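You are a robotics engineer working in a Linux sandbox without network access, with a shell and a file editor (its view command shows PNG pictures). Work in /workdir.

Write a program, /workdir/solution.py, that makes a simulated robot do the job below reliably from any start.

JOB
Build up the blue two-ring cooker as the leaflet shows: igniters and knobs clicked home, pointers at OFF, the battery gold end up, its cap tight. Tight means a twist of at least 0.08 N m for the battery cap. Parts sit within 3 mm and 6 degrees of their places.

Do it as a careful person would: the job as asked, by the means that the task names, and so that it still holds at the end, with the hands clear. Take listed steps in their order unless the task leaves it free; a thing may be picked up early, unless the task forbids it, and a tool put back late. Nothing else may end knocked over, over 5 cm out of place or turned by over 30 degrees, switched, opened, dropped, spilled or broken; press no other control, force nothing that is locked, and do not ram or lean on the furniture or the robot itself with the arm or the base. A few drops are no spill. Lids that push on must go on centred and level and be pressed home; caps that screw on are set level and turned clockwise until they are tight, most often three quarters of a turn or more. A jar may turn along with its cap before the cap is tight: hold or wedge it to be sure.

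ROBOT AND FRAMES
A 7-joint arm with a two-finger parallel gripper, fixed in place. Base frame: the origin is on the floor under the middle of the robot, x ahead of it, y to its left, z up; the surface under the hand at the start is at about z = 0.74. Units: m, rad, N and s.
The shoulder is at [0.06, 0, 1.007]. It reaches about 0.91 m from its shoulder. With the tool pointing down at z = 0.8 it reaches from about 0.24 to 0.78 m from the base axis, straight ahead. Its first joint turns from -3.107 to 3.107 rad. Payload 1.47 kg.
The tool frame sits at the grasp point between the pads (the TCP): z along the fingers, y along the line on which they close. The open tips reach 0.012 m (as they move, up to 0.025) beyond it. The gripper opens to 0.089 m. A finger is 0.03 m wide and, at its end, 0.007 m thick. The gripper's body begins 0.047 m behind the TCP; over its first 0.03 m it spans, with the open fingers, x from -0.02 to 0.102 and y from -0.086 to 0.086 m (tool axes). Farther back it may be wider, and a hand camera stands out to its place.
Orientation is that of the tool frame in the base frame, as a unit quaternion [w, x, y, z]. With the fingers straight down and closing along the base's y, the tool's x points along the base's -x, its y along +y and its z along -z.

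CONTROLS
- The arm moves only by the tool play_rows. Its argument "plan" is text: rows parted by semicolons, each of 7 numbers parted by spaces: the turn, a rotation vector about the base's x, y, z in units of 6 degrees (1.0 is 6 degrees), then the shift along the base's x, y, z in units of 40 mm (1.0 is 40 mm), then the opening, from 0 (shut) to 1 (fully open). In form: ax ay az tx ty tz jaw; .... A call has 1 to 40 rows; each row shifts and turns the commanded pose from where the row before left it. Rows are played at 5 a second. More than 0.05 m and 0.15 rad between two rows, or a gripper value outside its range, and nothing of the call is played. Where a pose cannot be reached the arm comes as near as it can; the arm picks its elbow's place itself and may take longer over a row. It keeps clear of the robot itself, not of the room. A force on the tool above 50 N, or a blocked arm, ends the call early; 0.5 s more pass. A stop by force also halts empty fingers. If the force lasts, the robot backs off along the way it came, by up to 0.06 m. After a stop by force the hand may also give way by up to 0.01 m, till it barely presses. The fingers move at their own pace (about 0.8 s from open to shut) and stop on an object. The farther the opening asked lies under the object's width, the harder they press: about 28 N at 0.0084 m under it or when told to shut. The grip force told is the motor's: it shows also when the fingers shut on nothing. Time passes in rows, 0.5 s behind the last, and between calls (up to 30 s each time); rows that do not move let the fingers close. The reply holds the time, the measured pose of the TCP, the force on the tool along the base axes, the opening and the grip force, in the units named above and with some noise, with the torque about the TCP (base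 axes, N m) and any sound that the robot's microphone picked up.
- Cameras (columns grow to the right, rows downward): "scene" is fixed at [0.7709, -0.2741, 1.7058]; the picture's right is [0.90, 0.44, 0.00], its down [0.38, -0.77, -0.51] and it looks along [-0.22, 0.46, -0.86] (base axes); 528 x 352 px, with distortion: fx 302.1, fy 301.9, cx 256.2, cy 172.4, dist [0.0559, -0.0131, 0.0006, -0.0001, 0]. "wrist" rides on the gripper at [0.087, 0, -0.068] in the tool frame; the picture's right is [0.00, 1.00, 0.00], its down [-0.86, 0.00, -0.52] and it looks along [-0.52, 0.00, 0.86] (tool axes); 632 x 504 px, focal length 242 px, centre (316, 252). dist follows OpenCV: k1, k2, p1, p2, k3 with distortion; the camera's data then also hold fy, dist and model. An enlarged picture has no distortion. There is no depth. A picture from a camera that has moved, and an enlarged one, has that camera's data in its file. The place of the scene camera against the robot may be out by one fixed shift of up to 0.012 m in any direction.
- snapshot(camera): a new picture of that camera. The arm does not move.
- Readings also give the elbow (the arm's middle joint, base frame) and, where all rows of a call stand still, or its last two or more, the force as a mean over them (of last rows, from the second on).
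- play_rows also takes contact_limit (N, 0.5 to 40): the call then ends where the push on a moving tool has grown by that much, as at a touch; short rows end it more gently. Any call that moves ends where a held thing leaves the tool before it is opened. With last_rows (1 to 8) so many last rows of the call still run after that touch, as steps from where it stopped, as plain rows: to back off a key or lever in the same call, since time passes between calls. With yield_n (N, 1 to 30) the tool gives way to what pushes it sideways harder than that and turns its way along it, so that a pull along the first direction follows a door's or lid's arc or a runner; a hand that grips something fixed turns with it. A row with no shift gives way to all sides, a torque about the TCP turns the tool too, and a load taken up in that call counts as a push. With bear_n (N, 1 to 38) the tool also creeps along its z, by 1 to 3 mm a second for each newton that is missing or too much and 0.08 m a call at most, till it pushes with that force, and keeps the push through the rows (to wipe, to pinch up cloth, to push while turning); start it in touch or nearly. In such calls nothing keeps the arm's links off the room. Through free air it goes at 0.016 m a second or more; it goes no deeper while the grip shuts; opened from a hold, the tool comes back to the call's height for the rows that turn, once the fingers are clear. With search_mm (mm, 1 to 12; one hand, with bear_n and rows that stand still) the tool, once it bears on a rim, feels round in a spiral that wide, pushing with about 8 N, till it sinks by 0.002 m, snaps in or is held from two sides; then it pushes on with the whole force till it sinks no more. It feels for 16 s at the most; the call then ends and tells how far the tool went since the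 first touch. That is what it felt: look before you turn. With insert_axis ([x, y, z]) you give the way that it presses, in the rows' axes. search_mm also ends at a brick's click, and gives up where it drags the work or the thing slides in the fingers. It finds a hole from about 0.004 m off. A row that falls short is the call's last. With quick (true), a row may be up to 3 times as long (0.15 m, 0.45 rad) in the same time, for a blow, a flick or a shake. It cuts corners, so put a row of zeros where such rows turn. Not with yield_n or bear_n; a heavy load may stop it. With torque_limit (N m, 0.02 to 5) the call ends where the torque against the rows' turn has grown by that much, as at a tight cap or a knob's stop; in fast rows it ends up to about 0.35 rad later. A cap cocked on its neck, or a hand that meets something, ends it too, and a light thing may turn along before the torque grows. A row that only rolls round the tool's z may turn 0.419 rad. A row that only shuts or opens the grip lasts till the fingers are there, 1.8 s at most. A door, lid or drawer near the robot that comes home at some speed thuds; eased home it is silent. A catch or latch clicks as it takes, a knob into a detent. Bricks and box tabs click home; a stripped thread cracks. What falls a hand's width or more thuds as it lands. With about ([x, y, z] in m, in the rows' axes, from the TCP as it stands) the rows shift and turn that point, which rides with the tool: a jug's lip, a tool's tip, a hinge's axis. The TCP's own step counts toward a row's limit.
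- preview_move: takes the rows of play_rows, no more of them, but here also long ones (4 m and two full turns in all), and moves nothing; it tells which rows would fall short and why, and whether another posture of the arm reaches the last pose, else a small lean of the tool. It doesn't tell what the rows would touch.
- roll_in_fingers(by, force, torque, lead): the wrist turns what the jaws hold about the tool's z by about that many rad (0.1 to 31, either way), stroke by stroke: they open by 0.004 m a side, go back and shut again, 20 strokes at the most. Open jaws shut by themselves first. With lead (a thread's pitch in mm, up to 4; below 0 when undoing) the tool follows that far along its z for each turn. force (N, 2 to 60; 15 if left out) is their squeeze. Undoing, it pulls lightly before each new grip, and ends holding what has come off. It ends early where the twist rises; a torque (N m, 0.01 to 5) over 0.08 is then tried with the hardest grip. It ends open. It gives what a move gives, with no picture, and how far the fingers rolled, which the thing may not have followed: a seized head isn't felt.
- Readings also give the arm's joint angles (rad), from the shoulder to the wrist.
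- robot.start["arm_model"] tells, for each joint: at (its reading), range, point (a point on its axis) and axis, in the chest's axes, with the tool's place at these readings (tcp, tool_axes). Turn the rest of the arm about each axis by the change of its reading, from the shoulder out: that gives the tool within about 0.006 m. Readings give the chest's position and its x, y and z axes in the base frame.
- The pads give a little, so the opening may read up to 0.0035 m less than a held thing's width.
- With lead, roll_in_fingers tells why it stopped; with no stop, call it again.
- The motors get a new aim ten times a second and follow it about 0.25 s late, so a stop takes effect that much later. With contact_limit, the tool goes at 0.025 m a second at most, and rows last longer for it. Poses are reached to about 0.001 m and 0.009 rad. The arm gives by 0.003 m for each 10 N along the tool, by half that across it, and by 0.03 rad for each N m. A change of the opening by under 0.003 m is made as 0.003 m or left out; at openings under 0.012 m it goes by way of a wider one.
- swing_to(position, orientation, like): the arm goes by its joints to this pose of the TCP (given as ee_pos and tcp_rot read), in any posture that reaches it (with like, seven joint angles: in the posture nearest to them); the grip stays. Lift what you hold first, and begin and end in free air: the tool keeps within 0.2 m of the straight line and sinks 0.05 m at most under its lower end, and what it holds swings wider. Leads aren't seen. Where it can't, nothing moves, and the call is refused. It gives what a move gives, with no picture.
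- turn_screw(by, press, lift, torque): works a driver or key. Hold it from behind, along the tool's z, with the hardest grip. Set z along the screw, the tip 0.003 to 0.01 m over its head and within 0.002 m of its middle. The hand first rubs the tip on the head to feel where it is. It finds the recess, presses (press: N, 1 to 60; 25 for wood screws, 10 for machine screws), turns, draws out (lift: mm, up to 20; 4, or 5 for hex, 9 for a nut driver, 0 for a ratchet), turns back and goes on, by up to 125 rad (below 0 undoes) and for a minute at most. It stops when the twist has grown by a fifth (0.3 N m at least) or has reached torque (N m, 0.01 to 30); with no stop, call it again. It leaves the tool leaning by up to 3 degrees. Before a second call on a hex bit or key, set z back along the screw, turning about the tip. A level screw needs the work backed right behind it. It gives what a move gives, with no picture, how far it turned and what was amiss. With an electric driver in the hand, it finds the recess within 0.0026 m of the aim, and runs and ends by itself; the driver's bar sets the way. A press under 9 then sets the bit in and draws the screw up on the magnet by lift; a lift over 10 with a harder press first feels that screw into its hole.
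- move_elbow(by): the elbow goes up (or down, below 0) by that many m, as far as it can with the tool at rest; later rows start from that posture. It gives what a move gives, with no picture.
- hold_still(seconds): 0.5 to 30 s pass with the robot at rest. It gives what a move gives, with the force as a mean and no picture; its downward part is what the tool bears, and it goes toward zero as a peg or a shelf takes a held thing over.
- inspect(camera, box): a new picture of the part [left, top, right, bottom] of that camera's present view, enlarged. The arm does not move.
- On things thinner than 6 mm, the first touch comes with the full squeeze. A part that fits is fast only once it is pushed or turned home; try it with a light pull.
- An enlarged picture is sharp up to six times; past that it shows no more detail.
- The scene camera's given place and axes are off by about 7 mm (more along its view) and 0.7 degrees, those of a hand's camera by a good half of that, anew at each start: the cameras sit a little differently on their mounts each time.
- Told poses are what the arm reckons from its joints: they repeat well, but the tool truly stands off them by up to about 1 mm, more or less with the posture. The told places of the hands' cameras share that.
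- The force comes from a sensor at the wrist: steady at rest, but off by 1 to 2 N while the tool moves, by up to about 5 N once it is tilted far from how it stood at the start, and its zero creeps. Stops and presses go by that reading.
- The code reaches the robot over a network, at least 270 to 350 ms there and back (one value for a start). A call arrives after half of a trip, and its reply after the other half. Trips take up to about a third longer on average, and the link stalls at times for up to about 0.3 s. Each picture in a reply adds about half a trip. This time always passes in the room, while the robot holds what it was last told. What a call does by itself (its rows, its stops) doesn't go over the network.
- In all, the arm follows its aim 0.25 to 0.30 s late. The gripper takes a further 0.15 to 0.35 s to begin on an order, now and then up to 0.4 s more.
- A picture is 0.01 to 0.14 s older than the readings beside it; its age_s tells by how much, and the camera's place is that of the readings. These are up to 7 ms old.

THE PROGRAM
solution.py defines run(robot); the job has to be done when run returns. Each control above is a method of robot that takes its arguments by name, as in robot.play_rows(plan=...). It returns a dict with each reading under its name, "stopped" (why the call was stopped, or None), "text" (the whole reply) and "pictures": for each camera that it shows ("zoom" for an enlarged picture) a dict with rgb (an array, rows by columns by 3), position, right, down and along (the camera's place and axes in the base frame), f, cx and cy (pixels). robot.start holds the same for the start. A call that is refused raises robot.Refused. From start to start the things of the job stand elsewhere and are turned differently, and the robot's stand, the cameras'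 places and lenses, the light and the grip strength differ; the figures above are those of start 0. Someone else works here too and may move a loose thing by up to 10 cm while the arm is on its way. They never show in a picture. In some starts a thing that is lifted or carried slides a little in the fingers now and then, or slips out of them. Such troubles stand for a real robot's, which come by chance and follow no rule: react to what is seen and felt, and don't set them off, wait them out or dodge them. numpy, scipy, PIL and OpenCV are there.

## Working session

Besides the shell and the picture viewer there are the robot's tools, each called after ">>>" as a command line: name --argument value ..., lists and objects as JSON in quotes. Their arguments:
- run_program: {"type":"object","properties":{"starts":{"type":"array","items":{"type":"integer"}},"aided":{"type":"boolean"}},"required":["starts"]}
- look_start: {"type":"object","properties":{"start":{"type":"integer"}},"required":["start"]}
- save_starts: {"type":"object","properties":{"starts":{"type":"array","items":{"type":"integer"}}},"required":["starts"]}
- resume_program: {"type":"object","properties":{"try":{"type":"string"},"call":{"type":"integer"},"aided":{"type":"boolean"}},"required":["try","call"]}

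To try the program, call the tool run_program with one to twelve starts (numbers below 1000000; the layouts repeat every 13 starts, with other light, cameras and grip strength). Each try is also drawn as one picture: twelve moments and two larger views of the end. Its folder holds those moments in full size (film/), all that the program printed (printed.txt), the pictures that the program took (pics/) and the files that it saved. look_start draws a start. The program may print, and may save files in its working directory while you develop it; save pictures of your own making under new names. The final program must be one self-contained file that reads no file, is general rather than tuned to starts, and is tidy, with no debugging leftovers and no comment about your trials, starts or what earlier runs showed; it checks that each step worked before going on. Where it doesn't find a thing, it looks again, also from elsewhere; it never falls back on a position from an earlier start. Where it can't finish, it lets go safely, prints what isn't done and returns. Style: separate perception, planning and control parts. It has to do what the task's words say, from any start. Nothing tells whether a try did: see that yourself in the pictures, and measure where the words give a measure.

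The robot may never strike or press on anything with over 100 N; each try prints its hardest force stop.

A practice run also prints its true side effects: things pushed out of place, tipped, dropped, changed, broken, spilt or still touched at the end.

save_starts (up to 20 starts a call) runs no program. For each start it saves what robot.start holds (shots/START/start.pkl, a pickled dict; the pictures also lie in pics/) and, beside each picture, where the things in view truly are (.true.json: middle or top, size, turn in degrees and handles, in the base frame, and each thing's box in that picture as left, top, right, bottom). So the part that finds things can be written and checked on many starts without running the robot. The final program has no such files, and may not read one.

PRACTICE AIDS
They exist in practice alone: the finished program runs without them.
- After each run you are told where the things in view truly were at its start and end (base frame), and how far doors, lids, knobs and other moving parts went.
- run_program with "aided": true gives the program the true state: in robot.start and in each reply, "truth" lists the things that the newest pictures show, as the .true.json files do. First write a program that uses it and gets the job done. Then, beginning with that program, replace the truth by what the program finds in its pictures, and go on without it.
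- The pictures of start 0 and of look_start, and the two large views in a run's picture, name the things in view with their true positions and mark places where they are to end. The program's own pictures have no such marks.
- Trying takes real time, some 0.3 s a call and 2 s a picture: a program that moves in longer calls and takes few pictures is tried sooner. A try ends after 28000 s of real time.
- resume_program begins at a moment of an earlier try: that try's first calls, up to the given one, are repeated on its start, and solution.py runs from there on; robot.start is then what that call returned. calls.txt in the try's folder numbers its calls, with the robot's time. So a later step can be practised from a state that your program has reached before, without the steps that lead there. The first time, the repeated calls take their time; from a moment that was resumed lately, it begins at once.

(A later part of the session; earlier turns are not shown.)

```bash
cd /workdir; cat src/50_workplace.py; cat src/60_job.py
```

```text
# ======================================================================================
# Control: carrying the camera about, and keeping track of what it has seen
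# ======================================================================================

@dataclass(eq=False)
class Part:
    """A part and its last known pose; `sure` once close pictures have borne that out."""

    kind: Kind
    frame: np.ndarray
    missing: bool = False
    sure: bool = False

    @property
    def middle(self):
        return self.kind.middle(self.frame)


class Workplace:
    """What is known of the table, and the moves that carry the hand and its camera over it."""

    SAFE_HEIGHT = 1.0
    CALIBRATION_VIEWS = (((0, -10), -90, 50, 0.21, 90), ((0, -10), 180, 55, 0.25, 180), ((0, -10), 0, 55, 0.25, 0),
                         ((-109, -10), -90, 75, 0.15, -90), ((60, -10), 90, 75, 0.15, 90))
    SURVEY_SPOTS = ((-420, 190), (-270, 170), (-420, -30), (-260, -40), (-90, -70), (90, -70), (260, -40), (420, -30),
                    (270, 170), (420, 190))

    def __init__(self, robot):
        self.arm = Arm(robot)
        self.kinematics = Kinematics(robot.start)
        self.start_views = [View(robot.start["pictures"][camera]) for camera in ("wrist", "scene")]
        self.cooker = None
        self.parts = []
        self.held = None
        self.load = np.zeros((0, 3))

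    def terrain(self, without=None):
        present = [part for part in self.parts if not part.missing and part not in (without, self.held)]
        return Terrain(self.cooker, [(part.kind.shape, part.frame) for part in present])

    def space(self, without=None):
        return Space(self.kinematics, self.terrain(without))

    def cooker_direction(self, azimuth, rise=0):
        return self.cooker[:3, :3] @ direction_at(azimuth * DEG, rise * DEG)

    def travel(self, goal, joints, space):
        """Takes the tool to the pose over all that is in the way; False where the robot can't get there."""
        arm = self.arm
        riders = np.vstack([Hand.outer_points(round(arm.gap, 3)), self.load])
        path = space.way(arm.tool, arm.joints, goal, joints, riders)
        if arm.can_follow(path):
            arm.follow(path, rest=1)
        if arm.miss(goal) > 8 * MM or abs(arm.joints - joints).max() > 1.0:
            return self.swing_over(goal, joints)
        return True

    def go_to(self, goal):
        space = self.space()
        return self.travel(goal, space.postures(goal[None])[0][0], space)

    def swing_over(self, goal, joints):
        """Goes up, swings by the joints into a posture like the given one, and comes down."""
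        arm = self.arm
        for height in (self.SAFE_HEIGHT, self.SAFE_HEIGHT - 0.07):
            above = shifted(goal, Z * max(0, height - goal[2, 3]))
            (above_joints,), (reached,) = self.kinematics.solve(above[None], joints)
            if reached:
                arm.rise(max(0, height - arm.tool[2, 3]), arm.ROW_SHIFT)
                if arm.swing(above, above_joints) and arm.can_follow([goal]):
                    arm.follow([goal], rest=1)
                    return arm.miss(goal) < 8 * MM
        return False

    def stand_clear(self):
        self.arm.rise(max(0, self.SAFE_HEIGHT - self.arm.tool[2, 3]), self.arm.ROW_SHIFT / 2)
        self.arm.open_to(Hand.OPEN)

    def look(self, point, width, distance, wish, heading=np.zeros(3), at=None):
        """An enlarged picture of the point, or of the part `at` it, from the best place that the arm gets to."""
        space, sight = self.space(), self.terrain(at)

        def costs(directions):
            return wish(directions) + 3.0 * sight.hides(point + distance * directions, point + 2 * MM * Z, 2)

        for goal, joints in space.lookouts(point, distance, self.arm.mount, self.arm.joints, costs, heading)[:4]:
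            self.arm.jaw = 1.0
            if self.travel(goal, joints, space):
                return self.arm.close_up(point, width)
        return None

    def wide_views(self, aims):
        """Pictures of the surroundings of points, each taken as nearly as may be from a given direction."""
        views = [self.look(point, 0.38, 0.28, lambda directions: 2 * angle_between(directions, wanted))
                 for point, wanted in aims]
        return [view for view in views if view is not None]

    def survey_views(self, spots, rise=78, swerve=0):
        return self.wide_views([(apply(self.cooker, [x * MM, y * MM, BOARD_LEVEL]),
                                 self.cooker_direction(np.degrees(np.arctan2(y - 90, x / 2)) + swerve, rise))
                                for x, y in spots])

    def close_ups(self, part, earlier=()):
        """Two pictures of a part from different sides, and from other sides than the earlier ones."""
        size, views = part.kind.shape.size, []

        def wish(directions):
            apart = [(weight, angle_between(directions, view.eye - part.middle))
                     for weight, taken in ((2, views), (1, earlier)) for view in taken]
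            return (abs(angle_between(directions, Z) - 30 * DEG)
                    + sum(weight * np.maximum(0, 55 * DEG - angle) for weight, angle in apart))

        for _ in range(2):
            view = self.look(part.middle, 1.3 * size + 35 * MM, 0.15 + 0.4 * size, wish, at=part)
            if view is not None:
                views.append(view)
        return views

    def find_cooker(self):
        """Looks down on the blue patches of the first pictures, then all over the table, for the panel's dots."""
        spots = [spot for spot in map(blue_spot, self.start_views) if spot is not None]
        spots += [0.5 * level_direction(azimuth) + Z * (TABLE_HEIGHT - TABLE_LEVEL)
                  for azimuth in (0, 0.7, -0.7, 1.4, -1.4)]
        for spot in spots:
            for _ in range(2):
                outward = unit((spot - self.kinematics.shoulder) * [1, 1, 0])
                rotation = turn(Z * np.arctan2(-outward[1], -outward[0])) @ FINGERS_DOWN
                goal = pose(spot + 0.22 * Z - 0.07 * outward, rotation)
                if not self.swing_over(goal, self.kinematics.solve(goal[None])[0][0]):
                    break
                view = self.arm.close_up(spot, 0.4)
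                self.cooker = cooker_from_dots(view)
                if self.cooker is not None:
                    return view
                spot = blue_spot(self.arm.snapshot())
                if spot is None:
                    break
        raise Stuck("the cooker was not found")

    def calibrate(self, first_view):
        """Finds the cooker's exact pose and the error of the camera's mount from the dots, seen from all sides."""
        sightings = sighted_dots(first_view, self.cooker, 8 * MM)
        for attempt in range(4):
            for (x, y), azimuth, rise, distance, heading in self.CALIBRATION_VIEWS:
                wanted = self.cooker_direction(azimuth + 35 * attempt, rise)
                view = self.look(apply(self.cooker, [x * MM, y * MM, 0]), 1.35 * distance, distance,
                                 lambda directions: 2 * angle_between(directions, wanted),
                                 0.5 * self.cooker_direction(heading))
                if view is not None:
                    sightings += sighted_dots(view, self.cooker, 12 * MM)
            cooker, correction, misses = adjust_cooker(sightings, self.cooker, np.eye(4), 5 * MM)
            if np.sum(misses < MM) >= 25:
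                self.cooker, self.arm.correction = cooker, correction
                log('calibrated', len(misses), np.median(misses) * 1000, correction[:3, 3] * 1000, cooker[:3, 3] * 1000)  #DEV
                return
        raise Stuck("the dots on the cooker's panel were not seen well enough")

    def survey(self):
        """Notes where each part seems to be, from left to right."""
        views = self.survey_views(self.SURVEY_SPOTS)
        for kind in KINDS:
            matches = find_parts(kind, kind.count, views, self.terrain(), SEARCH_OUTLINE)[:kind.count]
            matches.sort(key=lambda match: match.frame[:3, 3] @ self.cooker[:3, 0])
            self.parts += [Part(kind, match.frame) for match in matches]
            self.parts += [Part(kind, self.cooker, missing=True) for _ in range(kind.count - len(matches))]

    def measure(self, part, seat=None, looks=1):
        """Takes a close look at a part, which may be in or near that seat, and corrects its pose; False if it is gone."""
        kind, terrain, earlier = part.kind, self.terrain(part), []
        near_seat = seat is not None and np.linalg.norm(kind.middle(seat) - part.middle) < 25 * MM
        was_sure, part.missing, part.sure = part.sure, False, False
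        for _ in range(looks):
            views = self.close_ups(part, earlier)
            if not views:
                break
            match = locate(kind, views, part.middle, 10 * MM, terrain, [part.frame, seat] if near_seat else [part.frame])
            log('measure', kind.name, 'e %.2f c %.2f' % (match.edges, match.colours), 'moved', (kind.middle(match.frame) - part.middle) * 1000, truth_error(kind, match.frame))  #DEV
            keep('measure', kind=KINDS.index(kind), frame=part.frame, found=match.frame, seat=seat)  #DEV
            stayed = was_sure and np.linalg.norm(kind.middle(match.frame) - part.middle) < 2.5 * MM
            if match.convincing or stayed and match.edges > 0.5:
                part.frame, part.sure = kind.squared(match.frame, self.cooker), True
                return True
            earlier += views
        part.missing = True
        return False

    def find(self, part, seat):
        """Measures a part; if it has gone, looks for it nearby and then all over the table."""
        if not part.missing and self.measure(part, seat, looks=2):
            return
        place, ruled_out = apply(inverse(self.cooker), part.middle)[:2], []
        point = self.terrain().on_ground(place[None])[0]
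        views = self.wide_views([(point, self.cooker_direction(azimuth, 72)) for azimuth in (-90, 30, 150)])
        if self.search(part, seat, views, np.clip([place - 0.15, place + 0.15], *SEARCH_OUTLINE), ruled_out):
            return
        for rise, swerve in ((78, 0), (62, 50), (62, -50)):
            views = self.survey_views([*self.SURVEY_SPOTS, (0, 140)], rise, swerve)
            if self.search(part, seat, views, SEARCH_OUTLINE, ruled_out):
                return
            for other in self.parts:
                if not other.sure and not other.missing:
                    self.measure(other)
        raise Stuck(f"the {part.kind.name} was not found")

    def search(self, part, seat, views, area, ruled_out):
        """Takes a close look at the likeliest places of a missing part in the pictures; whether it is at one of them."""
        matches = find_parts(part.kind, 1, views, self.terrain(), area, True, ruled_out)
        log('search', part.kind.name, ['%.2f/%.2f' % (m.edges, m.colours) for m in matches[:5]], truth_error(part.kind, matches[0].frame) if matches else '')  #DEV
        keep('search', kind=KINDS.index(part.kind), area=area, count=len(views))  #DEV
        for match in matches[:4]:
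            if match.score > 0.18:
                part.frame = match.frame
                if self.measure(part, seat):
                    return True
                ruled_out.append(part.middle)
        return False


# ======================================================================================
# The job
# ======================================================================================

class Assembly:
    """Works through the leaflet. A step counts as done once pictures show its part fastened in its seat."""

    ROUNDS = 16
    SEAT_OFFSET, SEAT_ANGLE = 2.6 * MM, 4.5 * DEG

    def __init__(self, site):
        self.site, self.hand = site, Handler(site)
        self.steps = leaflet_steps()
        self.parts = {}
        self.done, self.fastened = set(), set()
        self.rounds = dict.fromkeys(self.steps, 0)
        self.refused = {step: [] for step in self.steps}

    @property
    def pending(self):
        return [step for step in self.steps if step not in self.done]

    def build(self):
        self.work_off()
        self.doubt(self.site.cooker[:3, 3], np.inf)
        self.work_off()

    def work_off(self):
        while self.pending:
            step = self.pending[0]
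            checkpoint(self, step)  #DEV
            self.rounds[step] += 1
            if self.rounds[step] > self.ROUNDS:
                raise Stuck(f"the {step.name} could not be fitted")
            try:
                self.advance(step)
            except Trouble as trouble:
                print(f"{step.name}: {trouble}")
                if self.site.held is not None:
                    self.doubt(self.site.arm.tool[:3, 3], 0.15)
                self.hand.empty_hand(trouble)

    def doubt(self, point, distance):
        """Has the loose parts in sight near a point looked at once more."""
        hidden = {step.covers for step in self.done}
        self.done -= {step for step in self.done - hidden - self.fastened
                      if np.linalg.norm((self.parts[step].middle - point)[:2]) < distance}

    def part_for(self, step):
        if step not in self.parts:
            free = [part for part in self.site.parts if part.kind is step.kind and part not in self.parts.values()]
            self.parts[step] = min(free, key=lambda part: part.missing)
        return self.parts[step]

    def advance(self, step):
        """Looks at the step's part, and does what comes next: moves it, presses it home or ticks it off."""
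        site, part = self.site, self.part_for(step)
        seat = replace(step.seat, frame=site.cooker @ step.seat.frame)
        site.find(part, seat.frame)
        beside, above, angle = step.misfit(inverse(site.cooker) @ part.frame)
        if beside < 0.02: log('misfit %.1f %.1f %.1f' % (beside * 1000, above * 1000, angle / DEG), (inverse(site.cooker) @ part.frame - step.seat.frame)[:3, 3] * 1000)  #DEV
        entered = beside < self.SEAT_OFFSET and above < step.depth - 2 * MM and angle < 2 * self.SEAT_ANGLE
        seated = beside < self.SEAT_OFFSET and abs(above) < self.SEAT_OFFSET and angle < self.SEAT_ANGLE
        if seated and (step in self.fastened or not step.fastening):
            self.done.add(step)
        elif entered and step.fastening == "click":
            if self.hand.press(part, seat):
                self.fastened.add(step)
        else:
            self.fastened.discard(step)
            self.bring(step, part, seat, unscrew=step.fastening == "thread" and beside < 2 * self.SEAT_OFFSET)

    def bring(self, step, part, seat, unscrew):
        """Takes the part to its seat, or to a rest on the way there."""
        hand, refused = self.hand, self.refused[step]
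        move = Planner(self.site.space(part), part.kind).first_move(part.frame, seat, refused)
        if move is None:
            refused.clear()
            raise Trouble("no way to take it was found")
        log('move', 'seat' if move.place is seat else 'rest', 'cost %.1f w %.0f tilt %.0f' % (move.cost, move.width * 1000, angle_between((part.frame @ move.grasp)[:3, 2], -Z) / DEG))  #DEV
        tool, clicks = part.frame @ move.grasp, hand.arm.clicks
        try:
            hand.take(part, move, unscrew)
            if move.place is not seat:
                return hand.set_down(move.place)
            hand.insert(step, seat)
        except OutOfReach:
            refused.append(tool)
            raise
        if hand.screw_tight() if step.fastening == "thread" else step.fastening and hand.arm.clicks > clicks:
            self.fastened.add(step)
        hand.let_go()


def run(robot):
    site = Workplace(robot)
    assembly = Assembly(site)
    try:
        site.calibrate(site.find_cooker())
        site.survey()
        assembly.build()
        print("The cooker is built up.")
    except (Stuck, Trouble, robot.Refused) as reason:
        print(f"Stopped: {reason}. Not done: {', '.join(step.name for step in assembly.pending)}.")
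        if site.held is not None:
            assembly.hand.empty_hand(reason)
    site.stand_clear()
```

```bash
cd /workdir; cat src/55_handling.py; cat dev/spy.py dev/build.py
```

```text
# ======================================================================================
# Control: taking, placing and fastening parts
# ======================================================================================

class OutOfReach(Trouble):
    """The robot would not go to a pose that was planned for it."""


class Handler:
    """What the hand does with a part. Each move is checked by a picture or by touch, and raises Trouble if it fails."""

    HOVER = 28 * MM
    LEAST_EDGES = 0.26                  # the share of a part's outline that bears out where it is expected
    PRESS_FORCE = 40
    CAP_TORQUE, CAP_PITCH, LEAST_CAP_TURN = 0.14, 2 * MM, 4.5

    def __init__(self, site):
        self.site, self.arm = site, site.arm
        self.grasp, self.width, self.origin = None, 0.0, None

    def held_frame(self):
        return self.arm.tool @ inverse(self.grasp)

    def check_hold(self):
        if self.arm.gap < 0.5 * self.width - 1.5 * MM:
            raise Slipped("the fingers are empty")

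    def take(self, part, move, unscrew=False):
        site, arm, kind = self.site, self.arm, part.kind
        goal = part.frame @ move.grasp
        self.width, arm.jaw = move.width, Hand.opening_for(move.width) / Hand.OPEN
        if not site.go_to(goal @ pose(-Z * Planner.HOVER)) or not arm.can_follow([goal]):
            raise OutOfReach("the arm does not get there")
        view = arm.close_up(part.middle, 1.3 * kind.shape.size + 25 * MM)
        match = best_match(kind, [part.frame], [Cutout(view, part.middle, 6 * MM, kind.shape)], site.terrain(part),
                           np.r_[1.5 * MM, 1.5 * MM, 0.2 * MM, [0.01] * 3])
        log('hover', 'e %.2f' % match.edges, 'shift', (kind.middle(match.frame) - part.middle) * 1000, truth_error(kind, match.frame))  #DEV
        if match.edges < self.LEAST_EDGES:
            raise Trouble("it is no longer where it was")
        goal = match.frame @ move.grasp
        arm.tare()
        arm.creep(goal)
        off = apply(inverse(goal), arm.tool[:3, 3])
        log('at grasp', off * 1000, arm.push)  #DEV
        if np.linalg.norm(off) > 3 * MM:
            arm.follow([goal @ pose(-Z * Planner.HOVER)], 8 * MM)
            raise OutOfReach("the fingers met something on their way")
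        arm.open_to(0)
        log('gripped gap %.1f of %.1f' % (arm.gap * 1000, move.width * 1000), arm.push)  #DEV
        if not -5.5 * MM < arm.gap - move.width < 2.5 * MM:
            raise Trouble("the fingers did not close on it as they should")
        if unscrew:
            arm.roll(-16, 3 * self.CAP_TORQUE, self.CAP_PITCH)
            arm.open_to(0)
        self.grasp, self.origin = move.grasp @ pose(off * [1, 0, 1]), Place(match.frame, 3 * MM)
        site.held, site.load = part, apply(inverse(self.grasp), kind.shape.sparse[::3])
        arm.rise(25 * MM, 6 * MM)
        self.check_hold()

    def hover_over(self, place, height):
        """Carries the held part to above the place; gives the pose that it is to take there."""
        site, arm = self.site, self.arm
        for frame in Planner(site.space(), site.held.kind).put_downs(self.grasp, self.width, place)[:4]:
            goal = frame @ self.grasp
            arrived = site.go_to(shifted(goal, Z * height))
            self.check_hold()
            if arrived and arm.can_follow([goal]):
                return frame
        raise OutOfReach("its place can't be reached with that hold")

    def look_at_hold(self, view):
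        """Corrects the grasp by a picture of the part in the fingers; False if the picture does not bear that out."""
        kind, frame = self.site.held.kind, view.tool @ inverse(self.grasp)
        match = locate_held(kind, frame, view, self.site.terrain())
        log('hold', 'e %.2f' % match.edges, 'shift', (kind.middle(match.frame) - kind.middle(frame)) @ view.tool[:3, :3] * 1000, 'turn', turn_vector(match.frame[:3, :3] @ frame[:3, :3].T) @ view.tool[:3, :3] / DEG, truth_error(kind, match.frame))  #DEV
        keep('hold', kind=KINDS.index(kind), frame=frame, found=match.frame, grasp=self.grasp, width=self.width)  #DEV
        if match.edges > self.LEAST_EDGES:
            self.grasp = inverse(match.frame) @ view.tool
        return match.edges > self.LEAST_EDGES

    def look_at_fixture(self, step, view):
        """How far the picture shows the fixture beside its expected place."""
        shape, at = step.fixture
        frame = self.site.cooker @ pose(at)
        sight = Behind(self.site.terrain(), step.kind.shape, view.tool @ inverse(self.grasp))
        cutout = Cutout(view, apply(frame, shape.middle), 6 * MM, shape)
        found, _ = refine(shape, frame, [cutout], sight, np.r_[0.7 * MM, 0.7 * MM, 0.05 * MM, [1e-4] * 3], 1.2 * MM)
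        log('fixture', (found[:3, 3] - frame[:3, 3]) @ self.site.cooker[:3, :3] * 1000)  #DEV
        return found[:3, 3] - frame[:3, 3]

    def lowest_lift(self, goal):
        """How far the tool has to stay above the pose for the hand to touch nothing."""
        return max(0.0, 0.7 * MM - self.site.terrain().room(goal[None], Hand.closing_points(self.width), 0)[0])

    def set_down(self, place):
        arm, kind = self.arm, self.site.held.kind
        frame = self.hover_over(place, self.HOVER)
        self.look_at_hold(arm.close_up(kind.middle(self.held_frame()), 1.3 * kind.shape.size + 25 * MM))
        goal = frame @ self.grasp
        arm.follow([shifted(goal, Z * (arm.tool[2, 3] - goal[2, 3]))], 5 * MM)
        arm.tare()
        arm.creep(shifted(goal, Z * (self.lowest_lift(goal) or -1.5 * MM)), 2.0)
        log('set down', (self.held_frame()[:3, 3] - frame[:3, 3]) * 1000, arm.push)  #DEV
        self.let_go()

    def insert(self, step, seat):
        """Brings the held part into its seat, as far as it goes without being fastened."""
        arm = self.arm
        frame = self.hover_over(seat, step.depth + self.HOVER)
        for _ in range(3):
            middle = (step.kind.middle(self.held_frame()) + frame[:3, 3] + Z * step.depth) / 2
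            view = arm.close_up(middle, 1.3 * step.kind.shape.size + 55 * MM)
            if not self.look_at_hold(view):
                raise Trouble("it does not sit in the fingers as it should")
            goal = shifted(frame, self.look_at_fixture(step, view)) @ self.grasp
            if self.lower_into(step, goal):
                return
            arm.rise(goal[2, 3] + step.depth + self.HOVER - arm.tool[2, 3], 5 * MM)
            self.check_hold()
        raise Trouble("it does not go in")

    def lower_into(self, step, goal):
        """Lowers the tool to the pose, feeling for the way where the part catches; whether the part has entered."""
        arm = self.arm
        entry = shifted(goal, Z * (step.depth + 4 * MM))
        arm.follow([shifted(goal, Z * (arm.tool[2, 3] - goal[2, 3]))], 5 * MM)
        arm.follow([entry], 5 * MM, rest=2, contact_limit=4)
        arm.settle(entry)
        arm.tare()
        lift = self.lowest_lift(goal)
        end = goal[2, 3] + max(lift, step.proud)
        arm.creep(shifted(goal, Z * (lift or -1.5 * MM)), 4.0)
        log('lowered', (arm.tool[:3, 3] - goal[:3, 3]) * 1000, 'lift %.1f' % (lift * 1000), arm.push)  #DEV
        if arm.tool[2, 3] > end + 1.2 * MM and step.kind is not SUPPORT:
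            arm.feel_in(10, 2 * MM)
            log('felt in', (arm.tool[:3, 3] - goal[:3, 3]) * 1000, arm.push)  #DEV
        self.check_hold()
        deep_enough = arm.tool[2, 3] < max(end + 2 * MM, goal[2, 3] + step.depth - 3 * MM)
        return deep_enough and np.linalg.norm((arm.tool - goal)[:2, 3]) < 4.5 * MM

    def screw_tight(self):
        """Turns the cap on its neck till it is tight; False if it never gets so, or binds too early."""
        self.note_release()
        turned = 0.0
        for _ in range(3):
            angle, tight = self.arm.roll(8, self.CAP_TORQUE, self.CAP_PITCH)
            turned += angle
            if tight:
                return turned > self.LEAST_CAP_TURN
        return False

    def press(self, part, seat):
        """Pushes a part home with the shut fingertips; whether it clicked, or was home already and bore the force."""
        site, arm, clicks = self.site, self.arm, self.arm.clicks
        top = np.r_[seat.frame[:2, 3], part.frame[2, 3] + part.kind.shape.height]
        tools = np.array([pose(top + Z * Hand.reach(0), rotation @ FINGERS_DOWN) for rotation in upright(around(12))])
        space = site.space(part)
        joints, costs = space.postures(tools, 0)
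        costs += 0.06 * abs(joints - arm.joints).sum(1) + 10 * (space.terrain.room(tools, Hand.outer_points(0), 2) < 8 * MM)
        tool = tools[np.argmin(costs)]
        arm.jaw = 0.0
        if not site.go_to(shifted(tool, Z * 25 * MM)):
            raise Trouble("the arm does not get over it")
        arm.settle(shifted(tool, Z * 10 * MM))
        arm.tare()
        touched = arm.creep(shifted(tool, -Z * 7 * MM), 2.0)
        log('press touch', touched, (arm.tool[:3, 3] - tool[:3, 3]) * 1000, arm.push)  #DEV
        lowest = seat.frame[2, 3] + part.kind.shape.height + Hand.reach(0) - 7 * MM
        borne = touched and arm.push_down(self.PRESS_FORCE, arm.tool[2, 3] - lowest) > self.PRESS_FORCE - 2
        log('pressed', (arm.tool[:3, 3] - tool[:3, 3]) * 1000, arm.push, arm.clicks - clicks)  #DEV
        arm.rise(35 * MM)
        return arm.clicks > clicks or borne

    def note_release(self):
        site = self.site
        if site.held is not None:
            site.held.frame, site.held.sure = self.held_frame(), False
        site.held, site.load = None, np.zeros((0, 3))

    def let_go(self):
        self.note_release()
        self.arm.open_to(max(self.arm.gap, Hand.opening_for(self.width)))
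        self.arm.rise(45 * MM)

    def empty_hand(self, trouble):
        """Ends a move that has failed. A part that is still held goes back to where it was taken from."""
        part = self.site.held
        if part is not None and not isinstance(trouble, Slipped):
            try:
                return self.set_down(self.origin)
            except Slipped:
                pass
            except Trouble:
                self.arm.creep(shifted(self.arm.tool, -Z * 0.2))
        elif part is not None:
            part.missing = True
        self.let_go()


import pickle, time, traceback
np.set_printoptions(precision=1, suppress=True, linewidth=200)
TRUE_NAMES = {'mixing tube': 'mixing tube', 'large crown': 'large burner crown', 'small crown': 'small burner crown', 'pan support': 'round pan support', 'battery': 'igniter battery', 'igniter': 'spark igniter', 'knob': 'control knob'}
LOG = open('log.txt', 'w'); CALLS = open('replies.txt', 'w'); SPY = None; LAST = 99; RESUME = None
def log(*a): print(f'[{SPY.n}]', *[round(x, 2) if isinstance(x, float) else x for x in a], file=LOG, flush=True)
def truth_error(kind, frame):
    near = [t for t in SPY.truth or [] if t['name'] == TRUE_NAMES.get(kind.name, kind.name)]
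    if not near: return ''
    m = apply(frame, Z * 12.85 * MM) if kind is IGNITER else kind.middle(frame)
    t = min(near, key=lambda t: np.linalg.norm(t['centre'] - m))
    return f"<est-true {(m - t['centre']) * 1000} tilt {angle_between(frame[:3, 2], Z) / DEG:.0f}/{t.get('tilt')}>"
KEPT = []; SUBSETS = None
def keep(tag, **k): KEPT.append(dict(k, tag=tag, n=max(SPY.pics), parts=[(KINDS.index(p.kind), p.frame, p is SPY.site.held or p.missing) for p in SPY.site.parts]))
class Spy:
    def __init__(s, robot):
        s._r = robot; s.start = robot.start; s.Refused = robot.Refused; s.n = 0; s.truth = None; s.pics = {}
    def __getattr__(s, name):
        f = getattr(s._r, name)
        def call(**k):
            s.n += 1
            try: r = f(**k)
            except s.Refused as e: log('REFUSED', name, e); raise
            if r.get('pictures'): s.truth = r.get('truth')
            for c, p in (r.get('pictures') or {}).items(): s.pics[s.n] = dict(pic=dict(p, rgb=None), truth=r.get('truth'), tool=s.site.arm.tool, gap=s.site.arm.gap)
            print(s.n, name, {a: b for a, b in k.items() if a != 'plan'}, k.get('plan', '').count(';') + 1, ' | '.join(r['text'].split('\n')), file=CALLS, flush=True)
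            if r.get('stopped') and 'changed by as much' not in r['stopped']: log('STOP', name, r['stopped'])
            if name == 'swing_to': log('swing')
            if name == 'preview_move' and 'every row' not in r['text']: log('PREVIEW', r['text'][:160])
            if r.get('heard'): log('SOUND', str(r['heard'])[:120])
            return r
        return call
LASTSTEP = None
def checkpoint(job, step):
    global LASTSTEP
    site, ix = job.site, job.steps.index
    if step is not LASTSTEP: log('=====', ix(step), step.name, 'clock', site.arm.reply['clock'])
    LASTSTEP = step
    state = dict(n=SPY.n, cooker=site.cooker, correction=site.arm.correction, mount=site.arm.told_mount, start=SPY.start if not STATES else None, jaw=site.arm.jaw,
                 parts=[(KINDS.index(p.kind), p.frame, p.missing, p.sure) for p in site.parts], done=[ix(s) for s in job.done], fastened=[ix(s) for s in job.fastened],
                 assigned={ix(s): site.parts.index(p) for s, p in job.parts.items()}, step=ix(step))
    STATES.append(state); pickle.dump(STATES, open('states.pkl', 'wb')); pickle.dump((SPY.pics, KEPT), open('pics.pkl', 'wb'))
    if ix(step) >= LAST: raise Stuck('dev stop')
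STATES = []
def print(*a, _p=print, **k):
    _p(*a, **k)
    if 'file' not in k: log('PRINT', *a)
def run(robot):
    global SPY
    SPY = Spy(robot); t0 = time.process_time()
    try:
        if RESUME:
            sts = pickle.load(open(f'/workdir/runs/{RESUME[0]}/states.pkl', 'rb')); st = [s for s in sts if s['n'] == RESUME[1]][0]; SPY.start = sts[0]['start']; SPY.n = st['n']
            site = SPY.site = Workplace(SPY); site.cooker = st['cooker']; site.arm.correction = st['correction']; site.arm.told_mounts = [st['mount']] * 30; site.arm.jaw = st['jaw']
            site.parts = [Part(KINDS[k], *r) for k, *r in st['parts']]; site.arm.follow([], rest=1)
            job = Assembly(site); job.done = {job.steps[i] for i in st['done']}; job.fastened = {job.steps[i] for i in st['fastened']}
            job.parts = {job.steps[i]: site.parts[j] for i, j in st['assigned'].items()}
        else:
            site = SPY.site = Workplace(SPY); job = Assembly(site); site.calibrate(site.find_cooker()); site.survey()
        job.build(); print('BUILT')
    except Exception:
        log(traceback.format_exc()); print(traceback.format_exc()[-150:])
    site.stand_clear()
    log('cpu', time.process_time() - t0); pickle.dump((SPY.pics, KEPT), open('pics.pkl', 'wb'))
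import sys,glob
src=''.join(open(f).read() for f in sorted(glob.glob('/workdir/src/*.py')))
open('/workdir/dev/core.py','w').write(src+'\ndef log(*a): pass\ndef truth_error(*a): pass\ndef keep(*a,**k): pass\ndef checkpoint(*a): pass\n')
if len(sys.argv)==1: src=''.join(l for l in src.splitlines(True) if not l.rstrip().endswith('#DEV'))
for f in sys.argv[1:]: src+='\n\n'+(open(f).read() if '=' not in f else f)
open('/workdir/solution.py','w').write(src.rstrip()+'\n')
compile(src,'solution.py','exec'); print('built',src.count('\n'),'lines')
```

```bash
cd /workdir; python3 dev/sum.py 017 | cut -c1-220 | head -80; cat dev/mock.py
```

```text
## 017_start26 BUILT [' 1629.7']
  s6 [425] measure large burner cap e 0.05 c 0.07 moved [-8.3 -8. 10.4] < [59.2 5.1 10.2] tilt 32/0>
  s6 [432] measure large burner cap e 0.06 c 0.18 moved [-10.3 -1.5 10.8] < [57.2 11.5 10.6] tilt 32/0>
  s6 [441] search large burner cap ['0.75/0.88'] < [-0.3 0.2 -1. ] tilt 4/0>
## 017_start27 BUILT [' 1492.2']
  s11 [572] hover e 0.01 shift [0.3 0.2 -0. ] < [-56.7 80.3 0. ] tilt 0/0>
  s11 [572] PRINT battery cap: it is no longer where it was
  s11 [580] measure battery cap e 0.03 c 0.00 moved [9.9 10.3 -0.5] < [-47. 90.4 -0.4] tilt 85/0>
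  s11 [587] measure battery cap e 0.04 c 0.00 moved [10.1 -4.6 1.3] < [-46.9 75.5 1.4] tilt 92/0>
  s11 [596] search battery cap ['0.67/0.91'] < [1.3 0.1 -1.1] tilt 1/0>
## 017_start28 BUILT [' 1468.7']
  s1 [160] STOP play_rows stopped in row 3: the held thing left the tool; the commanded pose is now the measured one
  s1 [160] PRINT right igniter: it slipped out of the fingers
  s1 [171] search igniter ['0.44/0.95', '0.33/0.40', '0.26/1.00', '0.22/0.40', '0.14/0.60'] < [-0.5 -1.8 1.6] tilt 91/90>
  s5 [400] hold e 0.31 shift [-1.9 0. 0.2] turn [0.2 5.9 -0. ] < [2. -3.7 -4.6] tilt 6/1>
  s7 [461] STOP play_rows stopped in row 5: the held thing left the tool; the commanded pose is now the measured one
  s7 [461] PRINT small burner cap: it slipped out of the fingers
  s7 [472] search small burner cap ['0.78/0.75'] < [-0.7 -2.2 2.1] tilt 4/0>
## 017_start29 BUILT [' 1500.0']
## 017_start30 BUILT [' 1534.8']
  s1 [147] measure igniter e 0.16 c 0.81 moved [-1.2 2.3 2.5] < [-118. 36.2 -3. ] tilt 104/90>
  s1 [153] measure igniter e 0.14 c 0.81 moved [2. -2. -1.8] < [-114.9 32. -7.6] tilt 94/90>
  s1 [162] search igniter ['0.29/1.00', '0.35/0.40', '0.30/0.40', '0.21/0.40', '0.21/0.40'] < [64.9 77.8 1.9] tilt 88/90>
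  s1 [168] measure igniter e 0.15 c 0.40 moved [-8.9 7.9 -4. ] < [58.2 88.1 -1.8] tilt 98/90>
  s1 [174] measure igniter e 0.17 c 0.40 moved [1.7 -0.1 3.7] < [-62.2 -135.2 -11. ] tilt 92/0>
  s1 [180] measure igniter e 0.22 c 0.40 moved [1.1 0.6 4.4] < [34. 78.8 58.2] tilt 87/90>
  s1 [186] measure igniter e 0.12 c 0.40 moved [-9.2 8.7 11. ] < [-92.2 113.6 61.4] tilt 3/90>
  s1 [219] search igniter ['0.40/0.40', '0.33/0.84', '0.32/0.40', '0.25/0.71', '0.25/0.40'] < [-141.6 -53.9 -2.8] tilt 4/0>
  s1 [225] measure igniter e 0.13 c 0.40 moved [-8.4 -9.8 -13.4] < [-148.7 -64.6 -14.5] tilt 92/0>
  s1 [231] measure igniter e 0.19 c 0.34 moved [0.4 -0.4 -1.3] < [254. 92.9 -8.8] tilt 81/90>
  s1 [237] measure igniter e 0.22 c 0.40 moved [0.7 -8.7 -10.9] < [-36. 127.8 -15.9] tilt 81/0>
  s1 [243] measure igniter e 0.47 c 0.61 moved [-0.4 -0.3 -0.5] < [0.3 0.4 0.3] tilt 90/90>
  s6 [773] measure large burner cap e 0.76 c 0.22 moved [0.3 0.2 -0.1] < [0.7 0.4 0.6] tilt 0/0>
## 017_start31 BUILT [' 1405.6']
  s0 [71] measure igniter e 0.47 c 0.70 moved [0.1 0.9 0.3] < [0.5 -0.1 0.9] tilt 90/90>
## 017_start32 BUILT [' 1515.3']
  s6 [349] STOP play_rows stopped in row 8: the held thing left the tool; the commanded pose is now the measured one
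  s6 [349] PRINT large burner cap: it slipped out of the fingers
  s6 [366] search large burner cap ['0.78/0.93'] < [0.1 1.3 -4.9] tilt 4/180>
## 017_start33 BUILT [' 1367.9']
  s3 [285] STOP play_rows stopped in row 2: the force on the tool passed its limit at 52 N (the readings are from after the stop); the commanded pose is no
  s3 [286] STOP play_rows stopped in row 1: the force on the tool passed its limit at 72 N (the readings are from after the stop); the commanded pose is no
  s3 [286] felt in [-3.2 0.8 0.5] [1. -0.2 1.7]
  s13 [651] misfit 2.0 0.7 0.8 [-1.4 -1.7 0.7]
  s13 [673] misfit 1.9 0.2 1.2 [-1.1 -1.5 0.2]
## 017_start35 BUILT [' 1392.3']
## 017_start36 BUILT [' 1421.0']
  s13 [679] misfit 0.2 -0.5 3.3 [0. -0.2 -0.5]
## 017_start37 BUILT [' 1727.8']
  s0 [97] PRINT left igniter: the fingers did not close on it as they should
  s0 [105] measure igniter e 0.03 c 0.01 moved [-8.6 11.4 -0.4] < [1. 117.1 -0.7] tilt 95/90>
  s0 [111] measure igniter e 0.04 c 0.08 moved [-10.4 10.5 1.4] < [-3.7 117.8 1.1] tilt 96/90>
  s0 [120] search igniter ['0.42/0.52', '0.31/0.40', '0.20/0.79', '0.21/0.40', '0.21/0.39'] < [1.5 0.6 0.2] tilt 92/90>
  s1 [208] measure igniter e 0.41 c 0.57 moved [-0.3 -0.8 -0.5] < [99.3 -359.1 -72.6] tilt 90/0>
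  s1 [214] measure igniter e 0.40 c 0.58 moved [-0.3 -0.9 -0.5] < [99.3 -359.2 -72.6] tilt 91/0>
  s1 [223] search igniter ['0.37/0.61', '0.30/0.96', '0.25/0.40', '0.18/0.40', '0.15/0.92'] < [99.4 -358.6 -71.5] tilt 91/0>
  s1 [229] measure igniter e 0.40 c 0.55 moved [-0.1 -0.4 -0.7] < [99.2 -359. -72.3] tilt 90/0>
  s1 [235] measure igniter e 0.16 c 0.97 moved [0.2 -0.1 0.4] < [22.8 -471.9 -72.6] tilt 78/0>
  s1 [241] measure igniter e 0.16 c 0.40 moved [-9. -2.1 6.9] < [76.9 -201.9 -11.7] tilt 89/0>
  s1 [274] search igniter ['0.37/0.67', '0.23/0.53', '0.25/0.42', '0.22/0.40', '0.17/0.40'] < [-105.3 241.5 -10.5] tilt 128/90>
  s1 [280] measure igniter e 0.15 c 0.32 moved [5.6 -11.4 -0. ] < [-98.6 231. -11.4] tilt 94/90>
  s6 [532] misfit 1.9 0.1 0.9 [-1.8 -0.7 0.1]
## 017_start38 BUILT [' 1522.3']
  s9 [470] PRINT right pan support: the arm does not get there
  s9 [486] PRINT right pan support: the fingers met something on their way
  s9 [505] STOP play_rows stopped in row 14: the force on the tool passed its limit at 73 N (the readings are from after the stop); the commanded pose is n
  s9 [509] PRINT right pan support: the fingers are empty
  s9 [526] search pan support ['0.68/0.69'] < [0.4 2.1 -0.7] tilt 3/3>
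  s10 [590] measure battery e 0.74 c 0.25 moved [0.4 0.2 -0.2] < [0.3 1.7 -0.4] tilt 0/0>
  s6 [736] misfit 1.9 0.4 0.3 [-0.4 1.9 0.4]
"""Control-flow test: a kinematic fake robot; perception results are replaced by the fake's truth."""
import sys; sys.path.insert(0,'/workdir/dev')
import core; from t_close import *
S=int(sys.argv[1]); rng=np.random.default_rng(int(sys.argv[2]) if len(sys.argv)>2 else 0); P=float(sys.argv[3]) if len(sys.argv)>3 else 0
D=data(S); start=pickle.load(open(f'/workdir/shots/{S}/start.pkl','rb')); TRUE=[[k,g.copy()] for k,g,_ in gt(S)]
class Fake:
    Refused=type('Refused',(Exception,),{})
    def __init__(s):
        s.start=start; s.K=Kinematics(start); s.tool=pose(start['ee_pos'],FINGERS_DOWN); s.q=np.array(start['joint angles']); s.gap=.0888; s.held=None; s.n=0; s.fz=0
    def reply(s,stopped=None,**k):
        s.n+=1; s.q=s.K.solve(s.tool[None],s.q)[0][0]
        return dict(k,stopped=stopped,text='every row is in reach',clock=s.n,ee_pos=s.tool[:3,3].copy(),tcp_rot=np.roll(Rotation.from_matrix(s.tool[:3,:3]).as_quat(),1),ft_force=[0,0,s.fz],finger_gap=s.gap,**{'joint angles':s.q})
    def play_rows(s,plan,**o):
        rows=np.array([r.split() for r in plan.split(';')],float); assert len(rows)<=40 and np.linalg.norm(rows[:,3:6],axis=1).max()*.04<=.05 and np.linalg.norm(rows[:,:3],axis=1).max()*6*DEG<=.15
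        for r in rows:
            s.tool=pose(s.tool[:3,3]+r[3:6]*.04,turn(r[:3]*6*DEG)@s.tool[:3,:3]); s.q=s.K.solve(s.tool[None],s.q)[0][0]
        want=rows[-1,6]*.0888
        if s.held and want>0: s.held=None
        if want==0 and s.gap>0 and not s.held and not rows[:,:6].any():
            t=min([t for t in TRUE if t[0] is JOB.pending[0].kind],key=lambda t:np.linalg.norm(apply(t[1],t[0].shape.sparse)-apply(s.tool,Z*.018),axis=1).min()); s.held=(t,inverse(s.tool)@t[1]); s.gap=JOB.hand.width-.0005
        if s.held: s.held[0][1]=s.tool@s.held[1]
        else: s.gap=want
        if s.held and len(rows)>8 and not o and rng.random()<P:
            t=s.held[0]; s.held=None; s.gap=0; pts,rad=JOB.site.terrain().bare_spots(); ok=rad>t[0].shape.size/2+.005 if t[0] is not SUPPORT else rad>.075
            t[1]=t[0].resting(t[0].rests[-1] if t[0].lies and t[0] is not BATTERY_CAP else np.eye(3),pts[ok][np.linalg.norm(pts[ok]-s.tool[:3,3],axis=1).argmin()]); return s.reply('the held thing left the tool')
        if s.gap==0 and o.get('contact_limit')==2.0: s.tool=shifted(s.tool,Z*.007); s.touch=1; return s.reply('touch')
        if s.gap==0 and not o and getattr(s,'touch',0): s.touch=0; return s.reply(heard='snap')
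        if s.held and o.get('contact_limit')==4.0 and rng.random()<P*3: s.tool=shifted(s.tool,Z*.012); return s.reply('touch')
        if s.held and 'bear_n' in o and rng.random()<.7: s.tool=shifted(s.tool,-Z*.011); s.held[0][1]=s.tool@s.held[1]
        return s.reply()
    def preview_move(s,plan): return s.reply()
    def swing_to(s,position,orientation,like):
        s.tool=pose(position,Rotation.from_quat(np.roll(orientation,-1)).as_matrix()); s.q=np.array(like); return s.reply()
    def roll_in_fingers(s,by,torque,lead):
        if by<0: return s.reply()
        s.held=None; s.gap=.044; return s.reply('torque asked',**{'fingers rolled':6. if rng.random()>P*4 else 1.})
    def inspect(s,camera,box):
        c=s.tool@D['mount']; return {'pictures':{'zoom':dict(rgb=np.zeros((504,632,3),np.uint8),f=600,cx=316,cy=252,position=c[:3,3],right=c[:3,0],down=c[:3,1],along=c[:3,2])}}
def near(kind,p,lim=.015):
    t=min((t for t in TRUE if t[0] is kind),key=lambda t:np.linalg.norm(kind.middle(t[1])-p))
    return Match(t[1],.7,.7) if np.linalg.norm(kind.middle(t[1])-p)<lim else Match(pose(p),.2,0)
core.locate=lambda kind,views,p,reach,terrain,hints=():near(kind,p)
core.best_match=lambda kind,frames,*a,**k:near(kind,kind.middle(frames[0]))
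core.refine=lambda shape,frame,*a,**k:(frame,0)
core.find_parts=lambda kind,count,views,terrain,*a:[Match(t[1],.7,.7) for t in TRUE if t[0] is kind and all(np.linalg.norm(f[:3,3]-t[1][:3,3])>.004 for _,f in terrain.things)]
def cal(s,v): s.cooker=D['cooker']
Workplace.find_cooker=lambda s:None; Workplace.calibrate=cal
A0=Assembly.__init__
def init(s,site):
    global JOB; JOB=s; A0(s,site)
Assembly.__init__=init
if len(sys.argv)>4: core.log=print
t0=time.time(); F=Fake(); core.run(F); print(S,'calls',F.n,'rounds',list(JOB.rounds.values()),'%.0fs'%(time.time()-t0))
```

```bash
cd /workdir; cat dev/m1.py dev/h5.py dev/t9.py dev/rep.py dev/sum.py dev/sub.py
```

```text
"""Re-runs the kept close-up measures with the present code."""
from kept import *
from multiprocessing import Pool
import collections
def one(d):
    R=Run(d); out=[]
    for k in R.kept:
        if k['tag']!='measure': continue
        kind=KINDS[k['kind']]
        if len(sys.argv)>2 and not any(a in kind.name for a in sys.argv[2:]): continue
        ns=sorted(m for m in R.pics if m<=k['n'])[-2:]; V=[R.view(m) for m in ns]; T=R.terrain(k,k['frame']); p=kind.middle(k['frame'])
        hints=[k['frame']]+([k['seat']] if k['seat'] is not None and np.linalg.norm(kind.middle(k['seat'])-p)<.025 else [])
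        t0=time.time(); m=locate(kind,V,p,.01,T,hints)
        out.append((d[-2:],k['n'],kind.name,m.edges,m.colours,R.err(k['n'],kind,k['found']),R.err(k['n'],kind,m.frame),np.linalg.norm(kind.middle(m.frame)-kind.middle(k['found']))*1000,turn_diff(kind,m.frame,k['found']),time.time()-t0))
    return out
def turn_diff(k,a,b):
    e=angle_between(a[:3,2],b[:3,2])
    if k is TUBE: e=min(e,np.pi-e)
    if k is KNOB: e=max(e,angle_between(a[:3,0],b[:3,0]))
    return e/DEG
if __name__=='__main__':
    O=sum(Pool(2).map(one,sorted(sum((glob.glob('/workdir/runs/'+p+'*') for p in sys.argv[1].split(',')),[])),1),[]); S=collections.defaultdict(list)
    for o in O:
        ok=o[6] and np.linalg.norm(np.array(o[6][1:o[6].index(']')].split(),float))<4; was=o[5] and np.linalg.norm(np.array(o[5][1:o[5].index(']')].split(),float))<4
        S[o[2],bool(ok)].append((o[3],o[4],o[9]))
        if (ok or was) and (o[7]>1.2 or o[8]>3) or not ok and o[3]>.33: print(*o[:3],'e%.2f c%.2f'%o[3:5],'old',o[5],'new',o[6],'d %.1f %.0f'%o[7:9])
    np.set_printoptions(precision=2)
    for k,v in sorted(S.items()): v=np.array(v); print(k,len(v),'edges',np.sort(v[:,0])[:3] if k[1] else np.sort(v[:,0])[-3:],'colours',np.sort(v[:,1])[:3],'%.1fs'%v[:,2].mean())
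from kept import *
from multiprocessing import Pool
def one(d):
    try: R=Run(d)
    except Exception as e: return []
    out=[]
    for k in R.kept:
        if k['tag']!='hold': continue
        kind=KINDS[k['kind']]; v=R.view(k['n'])
        m=locate_held(kind,k['frame'],v,R.terrain(k))
        E=[R.err(k['n'],kind,f) for f in (k['frame'],k['found'],m.frame)]
        if not E[0]: continue
        out.append([d[-11:],k['n'],kind.name,np.array([np.array(e[1:e.index(']')].split(),float) for e in E]),m.edges,E[2][E[2].index(']')+1:]])
    if out:
        bias=np.median([o[3][0] for o in out],axis=0)
        for o in out: o[3]=o[3]-bias
    return out
if __name__=='__main__':
    O=sum(Pool(2).map(one,[d for d in sorted(glob.glob('/workdir/runs/01[56]*')) if os.path.exists(d+'/pics.pkl')]),[])
    H=np.array([np.linalg.norm(o[3][:,:2],axis=1) for o in O]); V=np.array([abs(o[3][:,2]) for o in O]); np.set_printoptions(precision=2)
    print(len(O),'horizontal: expected, old, new',np.sqrt((H**2).mean(0)),np.median(H,axis=0),'vertical',np.sqrt((V**2).mean(0))); np.set_printoptions(precision=1)
    for o,h in zip(O,H):
        if h[1:].max()>1.4 or o[4]<.4 or abs(o[3][:,2]).max()>2: print(o[0],o[1],o[2],*o[3],'e%.2f'%o[4],o[5])
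import os
from t_close import *
def one(s):
    D=data(s); K=Kinematics(D['start']); C=D['cooker']; parts=[(k,k.squared(g,C)) for k,g,_ in gt(s)]; fitted=[]; out=[]
    for st in leaflet_steps()[:int(os.environ.get("N",99))]:
        c=[p for p in parts if p[0] is st.kind]
        if not c: continue
        p=c[0]; parts=[q for q in parts if q is not p]; seat=Place(C@st.seat.frame,st.seat.slack,st.seat.slant,st.seat.on_axis)
        t0=time.time(); P=Planner(Space(K,Terrain(C,[(k.shape,f) for k,f in parts+fitted])),st.kind); f=p[1]; txt=f"{s:2d} {st.name:18s} tilt {angle_between(f[:3,2],Z)/DEG:3.0f}"; n=0
        for _ in range(4):
            m=P.first_move(f,seat)
            if m is None: txt+=' NONE'; n=9; break
            t=f@m.grasp; pd=P.put_downs(m.grasp,m.width,m.place); n+=1
            txt+=f" | c{m.cost:.1f} w{m.width*1000:.0f} pick{angle_between(t[:3,2],-Z)/DEG:.0f}"
            if not len(pd): txt+=' NOPUT'; n=9; break
            t=pd[0]@m.grasp; txt+=f" put{angle_between(t[:3,2],-Z)/DEG:.0f}"
            if m.place is seat: break
            f=st.kind.squared(pd[0],C); txt+=f" {'lie' if abs(f[2,2])<.5 else 'stand'}{(apply(inverse(C),f[:3,3])*1000).round().astype(int)[:2]}"
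        fitted.append((st.kind,seat.frame)); out.append((n,m.cost if m else 0,txt+f" {time.time()-t0:.1f}s"))
    return out
if __name__=='__main__':
    t=time.time()
    for k in KINDS: print(k.name,sum(len(g.costs) for g in k.grips),round(time.time()-t,1),end='; ')
    print()
    S=[int(a) for a in sys.argv[1:]]
    R=sum(Pool(2).map(one,S or range(13)),[])
    for n,c,t in R:
        if S or n>1 or c>3.5: print(t)
"""rep.py RUN a b: compact replies and log lines for calls a..b"""
import re,sys
d='/workdir/runs/'+sys.argv[1]; a,b=map(int,sys.argv[2:4]); out=[]
for l in open(d+'/replies.txt'):
    m=re.match(r'(\d+) (\w+) (\{.*?\}) (\d+) (.*)',l)
    if not m or not a<=int(m[1])<=b: continue
    t=m[5]
    if 'ee_pos' in t:
        g=lambda k:(re.search(k+r': (\[.*?\]|\S+)',t) or [0,''])[1].replace(',','')
        extra=[p for p in t.split(' | ') if not re.match(r'(clock|ee_pos|tcp_rot|ft_|mean|finger_gap|grasp_f|joint|elbow|chest)',p)]
        t=f"{g('ee_pos')} F{g('ft_force')} gap {g('finger_gap')} "+(f"q{g('joint angles')} " if '-q' in sys.argv else '')+' '.join(extra)[:170]
    out.append((int(m[1]),0,f"{m[1]} {m[2][:4]} {m[3] if m[2]!='inspect' and m[3]!='{}' else ''} r{m[4]} {t[:330]}"))
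for l in open(d+'/log.txt'):
    m=re.match(r'\[(\d+)\] (.*)',l)
    if m and a<=int(m[1])<=b and not m[2].startswith(('STOP','PREVIEW')): out.append((int(m[1]),1,'      # '+re.sub(r'\s+',' ',m[2])[:150]))
for *_,t in sorted(out,key=lambda x:x[:2]): print(t)
"""sum.py RUN [-v]: one line per try plus everything unusual."""
import re,sys,glob,numpy as np
V='-v' in sys.argv
for f in sorted(glob.glob(f'/workdir/runs/{sys.argv[1]}*/log.txt')):
    L=open(f).read().split('\n'); print('##',f.split('/')[-2],'BUILT' if any('PRINT BUILT' in l for l in L) else 'FAILED',[l.split('clock')[-1] for l in L if '=====' in l][-1:])
    step='';out=[]
    for l in L:
        t=re.sub(r'\s+',' ',l.replace('<est-true','<')).replace('[ ','[')
        if '=====' in t: step=t.split()[2]; continue
        def num(p,i=1): m=re.search(p,t); return float(m[i]) if m else None
        vec=re.search(r'\] (?:lowered|felt in|set down) \[(.*?)\]',t); vec=np.array(vec[1].split(),float) if vec else None
        odd=('PRINT' in t and 'BUILT' not in t) or 'search' in t or 'REFUSED' in t or 'Error' in t or ('STOP' in t and 'it sank' not in t and 'twist at' not in t and 'snapped' not in t) or ('SOUND' in t and 'snap' not in t)
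        odd|='] measure ' in t and (num(r' e (\S+)')<.48 or num(r' c (\S+)')<.27)
        odd|=('] hold' in t or '] hover' in t) and num(r' e (\S+)')<.34
        odd|='misfit' in t and (num(r'misfit (\S+)')>1.8 or abs(num(r'misfit \S+ (\S+)'))>2.2 or num(r'misfit \S+ \S+ (\S+)')>3)
        odd|='felt in' in t and (np.hypot(*vec[:2])>3.2 or vec[2]>(5 if step=='11' else 2.5))
        odd|='set down' in t and abs(vec[2])>2.5
        odd|='pressed' in t and t.endswith(' 0')
        if odd or (V and 'swing' not in t and 'STOP' not in t): print('  s'+step,t[:150])
def sub(p,*pairs):
    s=open('/workdir/src/'+p).read()
    for a,b in pairs:
        assert s.count(a)==1,(p,a,s.count(a)); s=s.replace(a,b)
    open('/workdir/src/'+p,'w').write(s)
def between(p,a,b,new):
    s=open('/workdir/src/'+p).read(); i=s.index(a); j=s.index(b,i) if b else len(s)
    open('/workdir/src/'+p,'w').write(s[:i]+new+s[j:])
```

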